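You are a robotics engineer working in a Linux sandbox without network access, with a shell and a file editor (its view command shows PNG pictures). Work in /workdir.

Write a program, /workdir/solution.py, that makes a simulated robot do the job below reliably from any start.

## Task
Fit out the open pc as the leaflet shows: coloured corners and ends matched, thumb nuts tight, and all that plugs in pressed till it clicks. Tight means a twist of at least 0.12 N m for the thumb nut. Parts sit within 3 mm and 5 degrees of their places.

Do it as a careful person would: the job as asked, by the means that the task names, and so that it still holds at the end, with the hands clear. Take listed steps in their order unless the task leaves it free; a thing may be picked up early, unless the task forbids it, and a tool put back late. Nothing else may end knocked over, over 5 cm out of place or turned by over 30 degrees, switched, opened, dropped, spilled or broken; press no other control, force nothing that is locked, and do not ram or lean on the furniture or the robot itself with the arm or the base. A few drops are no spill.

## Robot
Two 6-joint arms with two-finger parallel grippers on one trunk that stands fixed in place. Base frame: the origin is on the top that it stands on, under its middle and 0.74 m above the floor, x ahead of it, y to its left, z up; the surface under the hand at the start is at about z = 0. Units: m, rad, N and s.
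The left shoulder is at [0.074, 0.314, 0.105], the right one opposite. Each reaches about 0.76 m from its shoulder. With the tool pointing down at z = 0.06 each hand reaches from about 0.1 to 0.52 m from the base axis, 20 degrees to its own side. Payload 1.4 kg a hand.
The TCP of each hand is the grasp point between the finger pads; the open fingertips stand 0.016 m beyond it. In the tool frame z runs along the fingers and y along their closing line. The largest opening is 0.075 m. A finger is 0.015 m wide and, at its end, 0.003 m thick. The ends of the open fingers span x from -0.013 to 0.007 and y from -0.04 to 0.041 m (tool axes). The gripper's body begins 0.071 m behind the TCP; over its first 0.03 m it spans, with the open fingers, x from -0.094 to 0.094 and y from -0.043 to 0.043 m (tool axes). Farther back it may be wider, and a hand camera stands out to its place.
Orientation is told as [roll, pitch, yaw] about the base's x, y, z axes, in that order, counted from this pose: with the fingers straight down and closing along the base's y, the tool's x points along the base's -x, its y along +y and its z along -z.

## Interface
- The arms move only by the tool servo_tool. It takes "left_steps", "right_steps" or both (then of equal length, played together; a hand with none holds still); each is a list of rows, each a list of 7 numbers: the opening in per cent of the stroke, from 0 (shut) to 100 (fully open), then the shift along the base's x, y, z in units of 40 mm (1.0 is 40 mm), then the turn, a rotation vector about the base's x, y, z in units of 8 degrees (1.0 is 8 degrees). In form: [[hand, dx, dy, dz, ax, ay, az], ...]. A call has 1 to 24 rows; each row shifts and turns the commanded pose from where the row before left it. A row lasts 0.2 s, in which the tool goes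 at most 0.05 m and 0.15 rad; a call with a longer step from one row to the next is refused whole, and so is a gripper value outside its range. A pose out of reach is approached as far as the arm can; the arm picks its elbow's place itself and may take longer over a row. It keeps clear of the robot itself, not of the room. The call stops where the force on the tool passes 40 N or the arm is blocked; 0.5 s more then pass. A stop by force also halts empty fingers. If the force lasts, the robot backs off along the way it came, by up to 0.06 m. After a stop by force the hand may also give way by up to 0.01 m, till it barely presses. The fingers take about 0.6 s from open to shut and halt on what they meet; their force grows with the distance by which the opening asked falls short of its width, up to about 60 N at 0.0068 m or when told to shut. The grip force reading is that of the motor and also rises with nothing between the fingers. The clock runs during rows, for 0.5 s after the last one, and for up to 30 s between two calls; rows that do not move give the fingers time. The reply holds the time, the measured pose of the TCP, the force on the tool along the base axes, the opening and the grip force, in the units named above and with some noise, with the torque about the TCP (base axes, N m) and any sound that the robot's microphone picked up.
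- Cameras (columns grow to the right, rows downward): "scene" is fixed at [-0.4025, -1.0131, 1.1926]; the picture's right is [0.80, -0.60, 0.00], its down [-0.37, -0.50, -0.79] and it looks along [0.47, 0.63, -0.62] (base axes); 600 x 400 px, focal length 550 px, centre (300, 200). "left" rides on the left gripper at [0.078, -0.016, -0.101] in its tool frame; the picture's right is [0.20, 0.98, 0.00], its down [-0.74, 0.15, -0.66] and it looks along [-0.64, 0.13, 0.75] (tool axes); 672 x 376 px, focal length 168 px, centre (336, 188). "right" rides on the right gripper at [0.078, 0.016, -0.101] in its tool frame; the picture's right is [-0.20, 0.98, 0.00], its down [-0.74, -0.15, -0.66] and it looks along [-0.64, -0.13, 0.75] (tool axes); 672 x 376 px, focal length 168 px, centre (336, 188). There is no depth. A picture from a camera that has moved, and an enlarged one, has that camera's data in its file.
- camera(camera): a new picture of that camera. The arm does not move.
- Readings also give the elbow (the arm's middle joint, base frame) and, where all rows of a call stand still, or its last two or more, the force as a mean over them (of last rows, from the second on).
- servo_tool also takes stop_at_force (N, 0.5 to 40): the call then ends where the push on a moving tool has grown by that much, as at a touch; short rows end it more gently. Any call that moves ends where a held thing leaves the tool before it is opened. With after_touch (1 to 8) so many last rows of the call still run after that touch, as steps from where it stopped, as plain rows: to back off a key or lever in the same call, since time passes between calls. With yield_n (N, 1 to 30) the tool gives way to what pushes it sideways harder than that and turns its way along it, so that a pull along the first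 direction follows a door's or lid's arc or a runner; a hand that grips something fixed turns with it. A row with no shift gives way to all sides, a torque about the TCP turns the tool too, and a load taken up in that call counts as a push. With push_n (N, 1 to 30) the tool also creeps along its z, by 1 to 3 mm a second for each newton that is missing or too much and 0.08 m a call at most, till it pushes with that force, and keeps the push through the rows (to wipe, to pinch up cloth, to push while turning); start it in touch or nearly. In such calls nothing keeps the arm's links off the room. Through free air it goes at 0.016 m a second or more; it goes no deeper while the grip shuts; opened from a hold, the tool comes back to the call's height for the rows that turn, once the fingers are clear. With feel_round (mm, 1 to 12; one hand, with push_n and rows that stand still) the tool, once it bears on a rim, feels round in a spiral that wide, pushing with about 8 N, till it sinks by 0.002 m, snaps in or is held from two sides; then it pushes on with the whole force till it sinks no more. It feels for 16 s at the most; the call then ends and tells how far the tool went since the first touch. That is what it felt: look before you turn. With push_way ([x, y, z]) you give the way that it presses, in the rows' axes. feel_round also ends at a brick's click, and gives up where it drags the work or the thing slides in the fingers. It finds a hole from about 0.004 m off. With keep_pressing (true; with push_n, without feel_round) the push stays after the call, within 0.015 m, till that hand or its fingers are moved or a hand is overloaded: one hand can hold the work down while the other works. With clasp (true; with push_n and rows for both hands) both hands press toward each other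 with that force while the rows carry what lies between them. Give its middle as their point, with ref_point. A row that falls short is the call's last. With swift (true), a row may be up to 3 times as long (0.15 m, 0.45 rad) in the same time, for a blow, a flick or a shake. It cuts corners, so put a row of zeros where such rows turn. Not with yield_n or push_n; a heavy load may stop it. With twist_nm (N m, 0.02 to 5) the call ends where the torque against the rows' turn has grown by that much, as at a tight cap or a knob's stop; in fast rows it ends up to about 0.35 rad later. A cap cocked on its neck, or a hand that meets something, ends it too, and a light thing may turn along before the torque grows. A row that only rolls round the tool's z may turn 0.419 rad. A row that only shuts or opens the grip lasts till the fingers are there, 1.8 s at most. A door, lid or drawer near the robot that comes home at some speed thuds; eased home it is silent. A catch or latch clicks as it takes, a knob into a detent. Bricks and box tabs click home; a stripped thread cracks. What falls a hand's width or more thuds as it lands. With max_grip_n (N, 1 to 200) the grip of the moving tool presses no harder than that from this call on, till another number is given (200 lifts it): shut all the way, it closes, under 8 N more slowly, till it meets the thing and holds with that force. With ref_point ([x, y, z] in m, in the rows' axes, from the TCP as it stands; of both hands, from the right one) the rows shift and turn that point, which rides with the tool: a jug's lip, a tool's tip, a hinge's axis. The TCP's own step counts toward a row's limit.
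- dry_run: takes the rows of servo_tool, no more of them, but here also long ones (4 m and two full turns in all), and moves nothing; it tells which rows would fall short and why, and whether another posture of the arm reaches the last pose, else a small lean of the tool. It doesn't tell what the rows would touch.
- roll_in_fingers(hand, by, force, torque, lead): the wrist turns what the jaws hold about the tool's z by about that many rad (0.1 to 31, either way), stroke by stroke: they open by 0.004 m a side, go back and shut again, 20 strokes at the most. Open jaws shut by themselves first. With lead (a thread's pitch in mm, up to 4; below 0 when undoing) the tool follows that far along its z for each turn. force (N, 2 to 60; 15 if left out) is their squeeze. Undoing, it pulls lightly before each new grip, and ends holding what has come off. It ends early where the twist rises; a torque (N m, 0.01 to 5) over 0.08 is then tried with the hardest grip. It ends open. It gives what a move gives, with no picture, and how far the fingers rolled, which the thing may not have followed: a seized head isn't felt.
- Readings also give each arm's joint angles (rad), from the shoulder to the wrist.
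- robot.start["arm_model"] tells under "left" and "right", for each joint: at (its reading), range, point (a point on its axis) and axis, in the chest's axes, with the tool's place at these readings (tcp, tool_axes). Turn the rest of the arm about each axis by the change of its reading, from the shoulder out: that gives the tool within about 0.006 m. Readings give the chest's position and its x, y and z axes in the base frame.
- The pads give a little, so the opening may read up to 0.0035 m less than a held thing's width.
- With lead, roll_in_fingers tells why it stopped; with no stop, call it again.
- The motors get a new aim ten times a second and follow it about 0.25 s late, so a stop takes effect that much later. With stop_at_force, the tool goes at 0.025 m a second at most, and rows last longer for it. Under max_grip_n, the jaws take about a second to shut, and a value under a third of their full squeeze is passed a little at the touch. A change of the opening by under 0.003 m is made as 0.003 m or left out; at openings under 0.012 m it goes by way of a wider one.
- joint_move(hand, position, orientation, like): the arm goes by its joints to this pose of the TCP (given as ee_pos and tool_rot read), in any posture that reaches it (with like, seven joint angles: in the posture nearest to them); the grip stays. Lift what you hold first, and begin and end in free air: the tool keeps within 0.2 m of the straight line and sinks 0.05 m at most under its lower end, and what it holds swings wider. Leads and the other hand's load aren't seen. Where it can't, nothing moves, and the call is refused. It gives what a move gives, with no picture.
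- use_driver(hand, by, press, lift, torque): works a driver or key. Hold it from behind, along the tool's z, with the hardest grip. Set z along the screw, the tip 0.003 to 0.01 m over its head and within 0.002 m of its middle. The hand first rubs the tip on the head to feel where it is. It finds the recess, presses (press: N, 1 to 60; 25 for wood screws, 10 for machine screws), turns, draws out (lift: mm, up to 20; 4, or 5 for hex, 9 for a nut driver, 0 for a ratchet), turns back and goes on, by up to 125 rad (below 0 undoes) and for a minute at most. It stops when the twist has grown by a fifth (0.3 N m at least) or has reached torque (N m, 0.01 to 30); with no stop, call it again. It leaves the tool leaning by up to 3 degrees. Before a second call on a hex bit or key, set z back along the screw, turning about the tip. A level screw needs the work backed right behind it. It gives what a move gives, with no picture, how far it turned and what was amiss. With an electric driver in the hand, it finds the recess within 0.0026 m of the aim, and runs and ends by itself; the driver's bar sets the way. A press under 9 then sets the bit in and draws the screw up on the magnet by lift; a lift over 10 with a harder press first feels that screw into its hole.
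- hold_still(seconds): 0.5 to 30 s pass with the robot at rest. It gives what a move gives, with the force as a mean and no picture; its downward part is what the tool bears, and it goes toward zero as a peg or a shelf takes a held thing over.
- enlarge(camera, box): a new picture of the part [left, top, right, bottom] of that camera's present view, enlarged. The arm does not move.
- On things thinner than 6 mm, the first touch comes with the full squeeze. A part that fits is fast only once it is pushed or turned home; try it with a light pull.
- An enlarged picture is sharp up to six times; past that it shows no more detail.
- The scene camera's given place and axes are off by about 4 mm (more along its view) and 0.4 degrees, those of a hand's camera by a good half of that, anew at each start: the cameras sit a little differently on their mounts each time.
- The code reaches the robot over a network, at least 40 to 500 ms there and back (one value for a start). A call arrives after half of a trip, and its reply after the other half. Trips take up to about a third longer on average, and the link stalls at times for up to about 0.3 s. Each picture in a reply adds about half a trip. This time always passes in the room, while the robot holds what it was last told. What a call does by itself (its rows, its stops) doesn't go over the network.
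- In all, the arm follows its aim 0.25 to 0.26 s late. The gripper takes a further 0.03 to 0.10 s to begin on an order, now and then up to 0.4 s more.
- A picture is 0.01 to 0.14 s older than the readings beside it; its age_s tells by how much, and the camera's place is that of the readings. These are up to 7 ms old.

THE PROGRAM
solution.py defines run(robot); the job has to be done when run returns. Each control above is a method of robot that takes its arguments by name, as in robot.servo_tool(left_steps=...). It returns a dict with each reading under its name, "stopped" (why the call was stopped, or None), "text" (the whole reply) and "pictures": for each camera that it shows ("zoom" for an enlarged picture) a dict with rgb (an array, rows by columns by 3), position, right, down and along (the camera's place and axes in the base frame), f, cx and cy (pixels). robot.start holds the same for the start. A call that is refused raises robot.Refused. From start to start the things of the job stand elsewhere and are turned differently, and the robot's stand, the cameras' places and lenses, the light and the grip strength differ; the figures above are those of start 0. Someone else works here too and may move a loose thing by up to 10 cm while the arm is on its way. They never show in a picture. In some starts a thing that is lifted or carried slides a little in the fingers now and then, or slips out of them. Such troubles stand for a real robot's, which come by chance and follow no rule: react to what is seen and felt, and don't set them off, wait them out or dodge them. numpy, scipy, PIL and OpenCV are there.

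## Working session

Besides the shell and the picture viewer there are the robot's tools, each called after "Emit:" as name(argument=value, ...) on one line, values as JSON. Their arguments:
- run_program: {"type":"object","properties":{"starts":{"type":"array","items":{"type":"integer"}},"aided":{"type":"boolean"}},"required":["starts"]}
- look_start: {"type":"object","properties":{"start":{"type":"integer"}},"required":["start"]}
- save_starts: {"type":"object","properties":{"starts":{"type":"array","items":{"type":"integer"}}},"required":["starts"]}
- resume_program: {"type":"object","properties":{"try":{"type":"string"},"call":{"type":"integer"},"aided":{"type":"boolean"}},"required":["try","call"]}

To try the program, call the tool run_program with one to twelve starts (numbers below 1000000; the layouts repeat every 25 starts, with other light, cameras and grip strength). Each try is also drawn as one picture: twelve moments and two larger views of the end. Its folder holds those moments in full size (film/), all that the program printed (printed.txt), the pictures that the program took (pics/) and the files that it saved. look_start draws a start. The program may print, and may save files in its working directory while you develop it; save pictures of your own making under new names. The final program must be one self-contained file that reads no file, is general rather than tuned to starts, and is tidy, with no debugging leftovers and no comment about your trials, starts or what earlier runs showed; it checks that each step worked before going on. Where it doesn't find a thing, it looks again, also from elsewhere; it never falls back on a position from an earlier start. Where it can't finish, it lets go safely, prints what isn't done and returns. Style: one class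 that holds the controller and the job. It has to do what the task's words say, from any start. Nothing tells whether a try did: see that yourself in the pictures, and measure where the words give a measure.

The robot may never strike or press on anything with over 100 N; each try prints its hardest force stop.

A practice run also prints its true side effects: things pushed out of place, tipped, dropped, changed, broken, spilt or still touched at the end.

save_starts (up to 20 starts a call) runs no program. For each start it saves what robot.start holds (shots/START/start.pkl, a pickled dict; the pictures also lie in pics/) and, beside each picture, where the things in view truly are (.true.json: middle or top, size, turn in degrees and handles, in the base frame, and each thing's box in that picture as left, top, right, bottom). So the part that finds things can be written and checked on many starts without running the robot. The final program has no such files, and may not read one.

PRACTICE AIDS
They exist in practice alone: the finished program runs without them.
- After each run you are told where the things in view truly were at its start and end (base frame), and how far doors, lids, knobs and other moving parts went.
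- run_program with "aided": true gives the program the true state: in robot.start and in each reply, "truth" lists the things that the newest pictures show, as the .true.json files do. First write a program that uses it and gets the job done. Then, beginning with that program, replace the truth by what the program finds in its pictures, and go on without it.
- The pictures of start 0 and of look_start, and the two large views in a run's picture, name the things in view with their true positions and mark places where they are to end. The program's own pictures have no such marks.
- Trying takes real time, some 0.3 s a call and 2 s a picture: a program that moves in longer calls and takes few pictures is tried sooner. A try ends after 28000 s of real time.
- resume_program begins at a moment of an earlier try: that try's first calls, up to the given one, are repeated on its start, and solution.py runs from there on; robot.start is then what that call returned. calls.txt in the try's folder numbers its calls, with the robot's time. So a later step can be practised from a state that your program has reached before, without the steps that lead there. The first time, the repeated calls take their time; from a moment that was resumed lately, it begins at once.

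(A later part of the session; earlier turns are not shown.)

```bash
cd /workdir && cat src/e_arm.py src/f_map.py src/g_robot.py
```

```text
# ---------------------------------------------------------------- the arms

JOINT_LOW = np.array([-2.583, -1.536, 0.45, -1.536, 0.3, -2.059])
JOINT_HIGH = np.array([3.019, 2.059, 3.054, 1.536, 2.84, 2.059])
STIFFNESS = np.array([80, 80, 80, 10, 10, 10])    # N m for each rad by which a joint trails its command
MOST_LEAD = np.array([0.19, 0.19, 0.19, 0.32, 0.4, 0.4])    # beyond which the robot takes an arm to be blocked
FRICTION = np.array([0.5, 0.9, 1.2, 0.11, 0.08, 0.1])    # N m
PLAY = np.array([2, 0.4, 0.2, 0.2, 0.4, 0.3]) * 1e-3    # how far each link trails its motor
SAG = np.array([0, 0, 0, 0.054, 0.054, 0.054])    # rad for each m of lever of the gripper's weight
UPPER_ARM, FOREARM, WRIST = 0.264, (0.245, 0.0, 0.06), 0.074
TCP_FROM_WRIST = np.array([0.044, 0.0, 0.1662])
STROKE = 0.075
TIP = 0.016    # from the TCP to the fingertips
PAD = np.array([0.0, 0.0, 0.009])    # where the fingers bear on a part
SLACK = 0.005    # between each open finger and a part


def shoulder(side):
    return np.array([0.06, 0.3 * side, 0.105])


def chain(side, joints):
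    """The tool's pose at these joint angles, with a point on each joint's axis and that axis."""
    q = np.moveaxis(joints, -1, 0)
    turn = spin(Z, -side * q[0])
    points = [shoulder(side) + 0 * turn[..., X], shoulder(side) + 0.02 * turn[..., X]]
    axes = [-side * turn[..., Z]] + [turn[..., Y]] * 3
    for angle, link in ((q[1], (0, 0, UPPER_ARM)), (q[2] - math.pi / 2, FOREARM),
                        (q[3] - math.pi / 2, (0, 0, -WRIST))):
        turn = turn @ spin(Y, angle)
        points.append(points[-1] + turn @ link)
    axes.append(side * turn[..., X])
    turn = turn @ spin(X, side * (q[4] - math.pi / 2)) @ spin(Z, side * q[5])
    axes.append(side * turn[..., Z])
    turn = turn @ DOWNWARD
    return Record(tool=pose(turn, points[-1] + turn @ TCP_FROM_WRIST),
                  points=np.stack(points + points[-1:], -2), axes=np.stack(axes, -2))


def unchain(side, tool):
    """The joint angles that give the tool this pose; beyond their limits where it is out of reach."""
    wrist = tool[..., :3, 3] - tool[..., :3, :3] @ TCP_FROM_WRIST - shoulder(side)
    heading = np.arctan2(wrist[..., Y], wrist[..., X])
    turn = spin(Z, -heading) @ tool[..., :3, :3] @ DOWNWARD
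    pitch = np.arctan2(turn[..., 0, 2], turn[..., 2, 2])
    lean = -np.arcsin(np.clip(turn[..., 1, 2], -1, 1))
    roll = np.arctan2(turn[..., 1, 0], turn[..., 1, 1])
    out = length(wrist[..., :2]) - 0.02 + WRIST * np.sin(pitch)
    up = wrist[..., Z] + WRIST * np.cos(pitch)
    lower = length(FOREARM)
    cosine = (out ** 2 + up ** 2 - UPPER_ARM ** 2 - lower ** 2) / (2 * UPPER_ARM * lower)
    bend = np.arccos(np.clip(cosine, -1, 1))
    second = np.arctan2(out, up) - np.arctan2(lower * np.sin(bend), UPPER_ARM + lower * np.cos(bend))
    third = bend + math.atan2(FOREARM[Z], FOREARM[X])
    return np.stack([-side * heading, second, third, pitch + math.pi - second - third,
                     math.pi / 2 + side * lean, side * roll], -1)


def sag(side, joints):
    links = chain(side, joints)
    lever = apply(links.tool, [-0.035, 0, -0.11])[..., None, :] - links.points
    return SAG * (links.axes * np.cross(lever, -UP)).sum(-1)


def deflection(side, joints, force):
    """How far the command must lead the joints for the pads to exert this force."""
    links = chain(side, joints)
    return np.cross(links.axes, apply(links.tool, PAD)[..., None, :] - links.points) @ force / STIFFNESS


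def lead_of(side, joints, force, torque):
    """How far the command leads the joints, as told by the force and torque reckoned from the motors."""
    links = chain(side, joints)
    return -(links.axes * (np.cross(links.tool[:3, 3] - links.points, force) + torque)).sum(-1) / STIFFNESS


def leeway(joints):
    """How far the joints are from their nearest limit."""
    return np.minimum(joints - JOINT_LOW, JOINT_HIGH - joints).min(-1)


def read_pose(reply, hand):
    rotation = Rotation.from_euler("xyz", reply[hand + "_tool_rot"]).as_matrix() @ DOWNWARD
    return pose(rotation, reply[hand + "_ee_pos"])


def read_joints(reply, hand, side):
    """The joint angles, with the last digits that the tool's place adds to them."""
    joints = np.delete(reply[hand + "_joint angles"], 2)
    links = chain(side, joints)
    levers = np.cross(links.axes, links.tool[:3, 3] - links.points)
    miss = reply[hand + "_ee_pos"] - links.tool[:3, 3]
    return joints + levers @ np.linalg.solve(levers.T @ levers + 0.01 * np.eye(3), miss)


def camera_pose(picture):
    return pose(axes_from(picture["along"], picture["down"]), picture["position"])


def finger_solids(side, opening):
    """A finger in the tool's axes, from sections of z, far edge, inner face and outer face."""
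    sections = [(16, -5.7, 0, 2.4), (-14, -31.8, 0.9, 8.5), (-50, -63.7, 3.2, 23.7), (-62, -94, 3.5, 27),
                (-71, -94, 3.5, 27)]
    rings = [[(x, side * (opening / MM / 2 + y), z) for x in (6.3, far) for y in faces]
             for z, far, *faces in sections]
    return [hull("finger", a + b) for a, b in zip(rings, rings[1:])]


@functools.lru_cache(64)
def fingers_shape(opening):
    return body(finger_solids(1, opening)[:2] + finger_solids(-1, opening)[:2])


def palm_solids(side):
    """The gripper's body, its motor, and the camera on its stalk."""
    y = -18 * side
    stalk = [(x, v + dv, z + dz) for x, v, z in ((-20, 0, -130), (80, y, -116)) for dv, dz in 7 * np.array(SIGNS)]
    return (box("finger", (-94, 7), (-43, 43), (-101, -71)) + rod("finger", -44, 0, [(-200, 32), (-101, 32)], 8)
            + box("finger", (-92, -60), (-20, 20), (-125, -101)) + [hull("finger", stalk)]
            + box("finger", (72, 110), span(y, 17), (-132, -94)))


@functools.lru_cache(64)
def hand_solids(side, opening):
    return finger_solids(1, opening) + finger_solids(-1, opening) + palm_solids(side)


@functools.lru_cache(8)
def hand_shape(side, opening):
    return body(hand_solids(side, opening))


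@functools.lru_cache(2)
def hand_skin(side):
    """Points on the shut hand, how they move as it opens, and how much room each needs around it."""
    groups = [(skin(finger_solids(way, 0)[part], spacing), way, room) for way in (1, -1)
              for part, spacing, room in ((slice(0, 1), 4 * MM, 0), (slice(1, 2), 9 * MM, 2 * MM),
                                          (slice(2, 4), 16 * MM, 5 * MM))]
    groups.append((skin(palm_solids(side), 20 * MM), 0, 8 * MM))
    return Record(points=np.concatenate([g[0] for g in groups]),
                  opens=np.concatenate([np.tile([0, g[1] / 2, 0], (len(g[0]), 1)) for g in groups]),
                  room=np.concatenate([np.full(len(g[0]), g[2]) for g in groups]))


@functools.lru_cache(1)
def fixtures_shape():
    """What belongs to the robot and stands on the table: the arms' feet and the camera mast."""
    solids = rod("any", 0, 0, [(0, 50), (75, 50)]) + box("any", (-200, 15), (-25, 25), (0, 600))
    for y in (-300, 300):
        solids += rod("any", 60, y, [(0, 45), (145, 45)]) + box("any", (22, 98), span(y, 102), (0, 6))
    return body(solids)


@functools.lru_cache(4)
def bone_shape(extent):
    return body(rod("any", 0, 0, [(-20, 38), (extent / MM + 20, 38)], 6))


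def arm_scene(links):
    """The arm's links as shapes with poses."""
    return [(bone_shape(round(length(end - start), 3)), pose(axes_from(end - start, [1, 2, 3]), start))
            for start, end in zip(links.points[1:4], links.points[2:5])]


@functools.lru_cache(1)
def hand_grids():
    """Tables of the distance from a finger and from the palm: their first points, their steps and their values."""
    grids = []
    for solids, low, high, step in ((finger_solids(1, 0), (-110, -15, -86), (22, 42, 31), (1, 0.5, 1)),
                                    (palm_solids(1) + palm_solids(-1), (-120, 0, -225), (136, 70, -45), (2, 2, 2))):
        points = np.stack(np.meshgrid(*map(np.arange, low, high, step), indexing="ij"), -1) * MM
        grids.append((np.float32(low) * MM, np.float32(step) * MM, np.array([room_beside(solids, row) for row in points])))
    return grids


def room_to_hand(points, opening):
    """How far points in the tool's axes are from a hand with this opening; true up to 15 mm."""
    x, y, z = np.moveaxis(points, -1, 0)
    rooms = []
    for (low, step, values), across in zip(hand_grids(), (np.abs(y) - opening / 2, np.abs(y))):
        i, j, k = (np.clip((own - low[n]) / step[n] + 0.5, 0, values.shape[n] - 1).astype(np.int32)
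                   for n, own in enumerate((x, across, z)))
        rooms.append(values[i, j, k])
    return np.minimum(*rooms)


def grips_of(shape, sites, turns):
    """The ways to hold a part: the tool's pose in the part's axes and the width between the fingers."""
    points = skin(shape.solids, 3 * MM)
    grips = []
    for place in sites:
        along = spin(place.axis, np.arange(0, 360, 7.5) * DEG)[..., (place.axis + 1) % 3]
        for across in np.outer([1, -1], np.eye(3)[place.axis]):
            tools = pose(axes_from(along, across), place.point + along * (place.depth - TIP))
            room = np.minimum(*[room_to_hand(apply(inverse(tools), points), place.width + spare) for spare in (2 * MM, 2 * SLACK)])
            grips += [(tool, place.width, place.cost) for tool in tools[room.min(-1) > 0]]
    return as_grips([(turn @ tool, *rest) for turn in turns for tool, *rest in grips])


def as_grips(rows):
    """Grips from rows of pose, width and cost; each also gets the pose and the opening in which the fingers close."""
    fields = [("pose", float, (4, 4)), ("width", float), ("cost", float), ("approach", float, (4, 4)), ("opening", float)]
    return np.array([(*row, row[0], min(row[1] + 2 * SLACK, STROKE)) for row in rows], fields).view(np.recarray)


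def hand_points(side, tools, openings):
    hand = hand_skin(side)
    return apply(tools, hand.points + hand.opens * np.asarray(openings)[..., None, None])


def room_to_trunk(side, joints, opening):
    """How far an arm is from where the robot halts it, lest it meet its own upper arm, an arm's foot or the mast."""
    links, hand = chain(side, joints), hand_skin(side)
    chosen = np.nonzero(hand.points[:, Z] < MM)[0][::3]
    points = apply(links.tool, hand.points[chosen] + hand.opens[chosen] * np.max(opening))
    room = room_along(links.points[..., 1:2, :], links.points[..., 2:3, :], points) - 0.049
    room = np.minimum(room, room_along(np.array([0.034, 0, 0]), np.array([-0.26, 0, 0.6]), points) - 0.041)
    points = np.abs(np.abs(points) * [0, 1, 0] + points * [1, 0, 1] - shoulder(1) * [1, 1, 0])
    room = np.minimum(room, room_along(0 * UP, 0.11 * UP, points) - 0.062)
    room = np.minimum(room, length(np.maximum(points - [0.007, 0.076, 0.044], 0)) - 0.039)
    room += 0.013 * (hand.points[chosen, X] > 0.02)
    return np.minimum(room.min(-1), length(links.points[..., 2, :2]) - 0.085)


def room_between(first, second):
    """The room between two hands on a part, for each of the first grips and each of the second."""
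    hand = hand_skin(1)
    room = np.full((len(first), len(second)), np.inf)
    for stride, slack in ((9, 0), (1, 0), (1, 2 * SLACK)):
        pairs = np.argwhere(room > 0)
        for i, j in (batch.T for batch in np.array_split(pairs, len(pairs) // (100 * stride) + 1)):
            points = hand.points[::stride] + hand.opens[::stride] * (second.width[j, None, None] + slack)
            apart = room_to_hand(apply(inverse(first.pose[i]) @ second.pose[j], points), first.width[i, None] + slack)
            room[i, j] = np.minimum(room[i, j], (apart - hand.room[::stride]).min(-1))
    return room

# ---------------------------------------------------------------- room to move

CELL = 2 * MM
MAP_LOW = np.array([-0.2, -0.9])
MAP_SIZE = np.array([510, 950])
GROWTH = np.array([0, 1, 2, 3, 5, 7, 10, 14, 20, 28])
ASIDE = np.r_[0, GROWTH[1:] + GROWTH[:-1]].astype(np.float32) * np.float32(CELL / 2)


def relief(scene, ground):
    """The heights over the table of the ground and the scene, widened by each number of cells in GROWTH."""
    top = np.int16(ground * 1e4)
    for shape, frame in scene:
        for solid in shape.solids:
            points = apply(frame, solid.points)
            cells = (points[:, :2] - MAP_LOW) / CELL
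            low, high = np.clip([cells.min(0) - 1, cells.max(0) + 2], 0, MAP_SIZE).astype(int)
            patch = top[low[X]:high[X], low[Y]:high[Y]]
            if patch.size:
                mask = np.zeros(patch.shape, np.uint8)
                cv2.fillConvexPoly(mask, cv2.convexHull(np.int32((cells - low - 0.5) * 16)[:, ::-1].copy()), 1, shift=4)
                heights = np.full(patch.shape, points[:, Z].max())
                x, y = (MAP_LOW[k] + (np.arange(low[k], high[k]) + 0.5) * CELL for k in (X, Y))
                for a, b, c, d in solid.planes @ inverse(frame):
                    if 0.3 < c < 0.999:
                        heights = np.minimum(heights, (CELL / 2 * math.hypot(a, b) - d - a * x[:, None] - b * y) / c)
                np.maximum(patch, np.int16(heights * 1e4) * mask, out=patch)
    levels = [top]
    for step in np.diff(GROWTH):
        levels.append(cv2.dilate(levels[-1], cv2.getStructuringElement(cv2.MORPH_ELLIPSE, (2 * step + 1,) * 2)))
    return np.stack(levels, -1)


def room_over(levels, points, steep=1.0):
    """How far points are from the relief, with heights counted steep times; below 0 inside it."""
    cells = np.clip(((points[..., :2] - MAP_LOW) / CELL).astype(int), 0, MAP_SIZE - 1)
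    above = points[..., 2:].astype(np.float32) - levels[cells[..., 0], cells[..., 1]] * np.float32(1e-4)
    rise = np.maximum(above, 0) * np.float32(steep)[..., None]
    return np.where(above[..., 0] < 0, above[..., 0], np.sqrt((rise * rise + ASIDE * ASIDE).min(-1)))


def room_beside(solids, points):
    """How far points are from the nearest of these solids, at least."""
    planes = np.concatenate([s.planes for s in solids]).astype(np.float32)
    starts = np.cumsum([0] + [len(s.planes) for s in solids[:-1]])
    heights = planes[:, :3] @ points.reshape(-1, 3).T.astype(np.float32) + planes[:, 3:]
    return np.min([block.max(0) for block in np.split(heights, starts[1:])], 0).reshape(points.shape[:-1])


def room_along(start, end, points):
    """How far points are from the line between start and end."""
    way = end - start
    share = np.clip(((points - start) * way).sum(-1) / (way * way).sum(-1), 0, 1)
    return length(points - start - share[..., None] * way)

# ---------------------------------------------------------------- the job

class Trouble(Exception):
    """A step did not go as planned."""


class Assembler:
    """Drives both arms, keeps track of the things on the table and fits the parts into the PC."""

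    def __init__(self, robot):
        self.robot = robot
        self.random = np.random.default_rng(0)
        self.arms = [Record(name=name, side=side, offsets=np.zeros(6), play=np.zeros(6), trim=np.zeros(6), load=None,
                            opening=STROKE, joints=unchain(side, read_pose(robot.start, name)), white=None)
                     for name, side in (("left", 1), ("right", -1))]
        self.clicks = 0    # heard so far, less the pops of what came out again
        self.attempt = None    # the arm last sent to work, and its joint angles there
        self.setbacks = []    # the attempts that failed in the step at hand
        self.note(robot.start)
        for arm in self.arms:
            arm.aim = read_pose(robot.start, arm.name)
            whole = robot.start["pictures"][arm.name]
            arm.given_mount = arm.mount = inverse(arm.aim) @ camera_pose(whole)
            arm.lens = Record(f=whole["f"], centre=np.array([whole["cx"], whole["cy"]]),
                              size=np.array(whole["rgb"].shape[1::-1]))
        self.stand = np.eye(4)
        self.pc = Record(kind=None, shape=pc_shape(), pose=None, astray=False)
        self.kinds = part_kinds()
        self.things = []
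        self.fixtures = relief([(fixtures_shape(), np.eye(4))], np.zeros(MAP_SIZE))[..., 0] * np.float32(1e-4)
        self.clutter = np.zeros(MAP_SIZE // 2, np.float32)
        self.ground = self.fixtures
        self.levels = None

    # ------------------------------------------------------------ where the arms are

    def note(self, reply):
        """Takes in the readings of a reply."""
        for arm in self.arms:
            joints = read_joints(reply, arm.name, arm.side)
            arm.play = np.clip(arm.play - (joints - arm.joints), -PLAY, PLAY)
            arm.joints = joints
            arm.width = reply[arm.name + "_gripper_width"]
            arm.force = np.array(reply[arm.name + "_wrist_force"])
            arm.torque = np.array(reply[arm.name + "_ft_torque"])
        self.clicks += str(reply.get("heard")).count("snap") - str(reply.get("heard")).count("pop")
        return reply

    def other(self, arm):
        return self.arms[arm is self.arms[0]]

    def links(self, arm, joints):
        """Where the arm truly is at these readings."""
        joints = joints + arm.offsets
        links = chain(arm.side, joints + sag(arm.side, joints))
        return Record(tool=self.stand @ links.tool, points=apply(self.stand, links.points))

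    def tool(self, arm):
        return self.links(arm, arm.joints + arm.play).tool

    def solve(self, arm, tool):
        """The readings at which the tool truly has this pose."""
        joints = unchain(arm.side, inverse(self.stand) @ tool)
        return joints - sag(arm.side, joints) - arm.offsets

    def reach(self, arm, joints):
        return np.minimum(leeway(joints), leeway(joints + arm.offsets))

    def present(self, without=()):
        """All that is known to rest on the table or in the PC."""
        held = [arm.load.part for arm in self.arms if arm.load]
        return [thing for thing in [self.pc] + self.things
                if thing.pose is not None and not any(thing is t for t in [*without, *held])]

    def scene(self, without=()):
        return [(thing.shape, thing.pose) for thing in self.present(without)]

    def chart(self, *without):
        self.levels = relief(self.scene(without), self.ground)

    def room(self, arm, joints, opening, load=None, company=None):
        """The least distance of the arm and its load from the things and from company, at each row of joints."""
        links = self.links(arm, joints)
        hand = hand_skin(arm.side)
        points = hand_points(arm.side, links.tool, opening)
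        room = (room_over(self.levels, points, np.where(hand.room > 0, 1, 2.5)) - hand.room).min(-1)
        _, upper, elbow, pitch, wrist, _ = np.moveaxis(links.points[..., None, :], -3, 0)
        limbs = np.concatenate([elbow + k * (pitch - elbow) for k in np.linspace(0, 1, 6)] + [wrist], -2)
        room = np.minimum(room, room_over(self.levels, limbs).min(-1) - 0.04)
        rough = points[..., hand.room > 3 * MM, :]
        if load:
            carried = apply(links.tool @ load.pose, load.part.shape.skin)
            room = np.minimum(room, room_over(self.levels, carried).min(-1))
            rough = np.concatenate([rough, carried], -2)
        room = np.minimum(room, room_along(upper, elbow, rough).min(-1) - 0.04)
        room = np.minimum(room, 1.5 * room_to_trunk(arm.side, joints, opening))
        if company:
            room = np.minimum(room, self.room_from(company, np.concatenate([points, rough], -2), limbs))
        return room

    def room_from(self, arm, points, limbs):
        """The least distance of each row of points, and of limbs around them, from this arm."""
        links = self.links(arm, arm.joints)
        joints = np.r_[links.points[1:5], [apply(links.tool, [-0.044, 0, -0.1])]]
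        bones = list(zip(joints, joints[1:]))
        room = np.min([room_along(a, b, limbs).min(-1) - 0.09 for a, b in bones]
                      + [room_along(a, b, points[..., ::5, :]).min(-1) - 0.055 for a, b in bones[:3]], 0)
        near = length(points[:, 0] - links.tool[:3, 3]) < 0.35
        if near.any():
            local = apply(inverse(links.tool), points[near])
            beside = room_beside(hand_solids(arm.side, round(arm.width, 3)), local)
            if arm.load:
                beside = np.minimum(beside, room_beside(arm.load.part.shape.bulk, apply(inverse(arm.load.pose), local)))
            room[near] = np.minimum(room[near], beside.min(-1))
        return room

    # ------------------------------------------------------------ moving

    def send(self, arm, aims, rest=0, **options):
        """Commands these read poses, a row each; gives the reply of the last call."""
        aims = np.concatenate([[arm.aim], aims, np.repeat([aims[-1] if len(aims) else arm.aim], rest, 0)])
        turns = log_rot(aims[1:, :3, :3] @ np.swapaxes(aims[:-1, :3, :3], 1, 2)) / (8 * DEG)
        shifts = np.diff(aims[:, :3, 3], axis=0) / 0.04
        rows = np.c_[np.full(len(turns), arm.opening / STROKE * 100), shifts, turns]
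        for first in range(0, len(rows), 24):
            reply = self.note(self.robot.servo_tool(**{arm.name + "_steps": rows[first:first + 24].tolist()}, **options))
            arm.aim = aims[first:first + 25][-1]
            audit(arm, reply)  #dbg
            reply["halt"] = reply["stopped"] or next((key for key in reply if "out of reach" in key), None)
            if reply["halt"]:
                arm.aim = chain(arm.side, arm.joints + lead_of(arm.side, arm.joints, arm.force, arm.torque)).tool
                break
        if arm.load and "left the tool" in str(reply["halt"]):
            self.miss_load(arm)
        return reply

    def unhindered(self, arm, reply):
        if reply["halt"]:
            raise Trouble(f"the {arm.name} arm was held up ({reply['halt']})")

    def paced(self, arm, waypoints, pace=1.0):
        """Read poses, a row each, that lead through these joint angles, easing in and out."""
        corners = np.r_[[unchain(arm.side, arm.aim)], waypoints]
        dense = np.concatenate([np.linspace(a, b, 20, endpoint=False) for a, b in zip(corners, corners[1:])]
                               + [corners[-1:]])
        tools = chain(arm.side, dense).tool
        steps = gap(tools[:-1], tools[1:])
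        effort = np.r_[0, np.cumsum(np.maximum(length(steps[:, :3]) / 0.145, length(steps[:, 3:]) / 0.045) + 1e-9)]
        count = max(1, math.ceil(effort[-1] / pace + min(1.5, effort[-1])))
        speeds = np.minimum(1, np.minimum(np.arange(count) + 0.8, count - np.arange(count) - 0.3) / 2)
        speeds = np.minimum(speeds * effort[-1] / speeds.sum(), 1)
        marks = np.cumsum(speeds)
        if marks[-1] < effort[-1] - 1e-6:
            marks = np.linspace(0, effort[-1], count + 1)[1:]
        return chain(arm.side, np.stack([np.interp(marks, effort, column) for column in dense.T], -1)).tool

    def glide(self, arm, waypoints, pace=1.0, rest=0):
        self.unhindered(arm, self.send(arm, self.paced(arm, waypoints, pace), rest))

    def anchor(self, arm):
        """Sets the command to where the hand is, in free air, so that it is known from here on."""
        here = chain(arm.side, arm.joints).tool
        angles = Rotation.from_matrix(here[:3, :3] @ DOWNWARD).as_euler("xyz")
        try:
            self.note(self.robot.joint_move(hand=arm.name, position=here[:3, 3].tolist(), orientation=angles.tolist(),
                                            like=np.insert(arm.joints, 2, 0).tolist()))
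            arm.aim = here
        except self.robot.Refused:
            pass

    def room_for(self, arm, joints):
        """The room that the arm, as it now is, would have at each row of joints."""
        opening = arm.width if arm.load else max(arm.opening, arm.width)
        return self.room(arm, joints, opening, arm.load, self.other(arm))

    def headroom(self, arm, tool):
        """The upward shift from this pose of the tool that gives the arm room to move about."""
        shifts = np.arange(0, 0.08, 0.01)[:, None] * UP
        joints = self.solve(arm, shifted(tool, shifts))
        room = self.room_for(arm, joints)
        open_way = np.minimum.accumulate((self.reach(arm, joints) > 0.025) & (room > min(room[0], 5 * MM) - 2 * MM))
        return shifts[np.where(open_way, np.minimum(room, 0.02) - 0.05 * shifts[:, Z], -1).argmax()]

    def route(self, arm, goal):
        """Waypoints from here to these joint angles that keep the arm clear, or None."""
        start = arm.joints
        ends = self.room_for(arm, np.array([start, goal]))
        tips = chain(arm.side, np.array([start, goal])).tool[:, :3, 3]

        def clear(a, b):
            joints = np.linspace(a, b, int(np.abs((b - a) * [2, 2, 2, 1.5, 1, 0.6]).max() / 0.07) + 3)
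            away = length(chain(arm.side, joints).tool[:, None, :3, 3] - tips)
            needed = np.minimum(0.022, (ends - 2 * MM + 0.2 * away).min(1))
            return self.reach(arm, b) > min(0.01, self.reach(arm, goal) - 1e-3) and (self.room_for(arm, joints) >= needed).all()

        if clear(start, goal):
            return [goal]
        lifts = [np.array([0, -up, back, -0.3 * back, 0, 0]) for up, back in ((0.15, 0), (0.3, 0.15), (0.45, 0.4))]
        lifts += [self.random.normal([0, -0.3, 0.1, -0.2, 0, 0], [0.15, 0.2, 0.3, 0.2, 0.2, 0.1]) for _ in range(14)]
        leaving, arriving = [start], [goal]
        for lift in lifts:
            if clear(start, start + lift):
                leaving.append(start + lift)
                for via in arriving:
                    if clear(start + lift, via):
                        return [start + lift, via, goal]
            if self.reach(arm, goal + lift) > 0.01 and clear(goal + lift, goal):
                arriving.append(goal + lift)
                for via in leaving:
                    if clear(via, goal + lift):
                        return [via, goal + lift, goal]
        return None

    def travel(self, arm, goal, rest=0):
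        self.withdraw(arm, self.headroom(arm, self.tool(arm)))
        waypoints = self.route(arm, goal)
        if waypoints is None:
            raise Trouble(f"there is no clear way for the {arm.name} arm")
        self.glide(arm, waypoints, rest=rest)
        arm.trim = np.zeros(6)

    def posture(self, arm, heading, radius, height, tilt):
        """Joint angles with the hand at this radius and heading (outward is positive) from its shoulder."""
        turn = spin(Z, arm.side * heading)
        place = shoulder(arm.side) * [1, 1, 0] + turn @ [radius, 0, height]
        return unchain(arm.side, pose(turn @ spin(Y, -tilt) @ DOWNWARD, place))

    def parking(self, arm):
        return self.posture(arm, 0.7, 0.18, 0.24, 0.45)

    def park(self, arm):
        goal = self.parking(arm)
        if np.abs(goal - arm.joints).max() > 0.1:
            self.travel(arm, goal)

    def grip(self, arm, opening):
        arm.opening = float(np.clip(opening, 0, STROKE))
        self.send(arm, np.zeros((0, 4, 4)), 1)

    # ------------------------------------------------------------ looking

    def picture(self, arm, middle, zoom):
        """An enlarged picture from this hand, around a pixel of its whole view."""
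        size = arm.lens.size
        half = size / 2 / np.clip(zoom, 1.01, 6)
        middle = np.clip(middle, half + 0.01, size - half - 0.01)
        shot = self.robot.enlarge(camera=arm.name, box=[*(middle - half), *(middle + half)])["pictures"]["zoom"]
        joints = unchain(arm.side, camera_pose(shot) @ inverse(arm.given_mount)) + arm.play
        tool = self.links(arm, joints).tool
        return Record(arm=arm, joints=joints, tool=tool, pose=tool @ arm.mount, own=self.robot_scene(arm, tool),
                      rgb=cv2.GaussianBlur(np.asarray(shot["rgb"], np.uint8), (0, 0), 0.7), white=arm.white,
                      f=shot["f"], centre=np.array([shot["cx"], shot["cy"]]), size=size)

    def robot_scene(self, arm, tool):
        """What a hand's camera may see of the robot: its own fingers and upper arm, and the other arm."""
        other = self.other(arm)
        theirs = self.links(other, other.joints + other.play)
        return ([(fingers_shape(round(arm.width, 4)), tool), (hand_shape(other.side, round(other.width, 4)), theirs.tool)]
                + arm_scene(self.links(arm, arm.joints))[:1] + arm_scene(theirs))

    def look_at(self, arm, points, spare=0.0):
        """A picture from this hand that holds these points, with some m to spare around them."""
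        lens = arm.lens
        local = apply(inverse(self.tool(arm) @ arm.mount), points)
        pixels = np.clip(project(lens, local), 0, lens.size)
        extent = np.ptp(pixels, axis=0) + 2 * spare * lens.f / np.median(local[:, Z])
        return self.picture(arm, (pixels.min(0) + pixels.max(0)) / 2, (lens.size / np.maximum(extent, 1)).min())

    def viewpoints(self, arm, targets, distances, lowest=0.35):
        """Joint angles, spread at random, from which the hand's camera sees a target past its fingers."""
        count = len(targets)
        draw = lambda low, high: self.random.uniform(low, high, count)
        heading, rise = draw(-math.pi, math.pi), np.arcsin(draw(lowest, 1))
        ray = -np.stack([np.cos(rise) * np.cos(heading), np.cos(rise) * np.sin(heading), np.sin(rise)], -1)
        in_camera = axes_from([0, -0.55, 1], [0, 1, 0])
        turn = axes_from(ray, self.random.normal(size=(count, 3))) @ in_camera.T
        joints = self.solve(arm, pose(turn, targets - ray * draw(*distances)[:, None]) @ inverse(arm.mount))
        return joints[(self.reach(arm, joints) > 0.08) & (np.abs(joints[:, 4] - math.pi / 2) < 0.8)]
```

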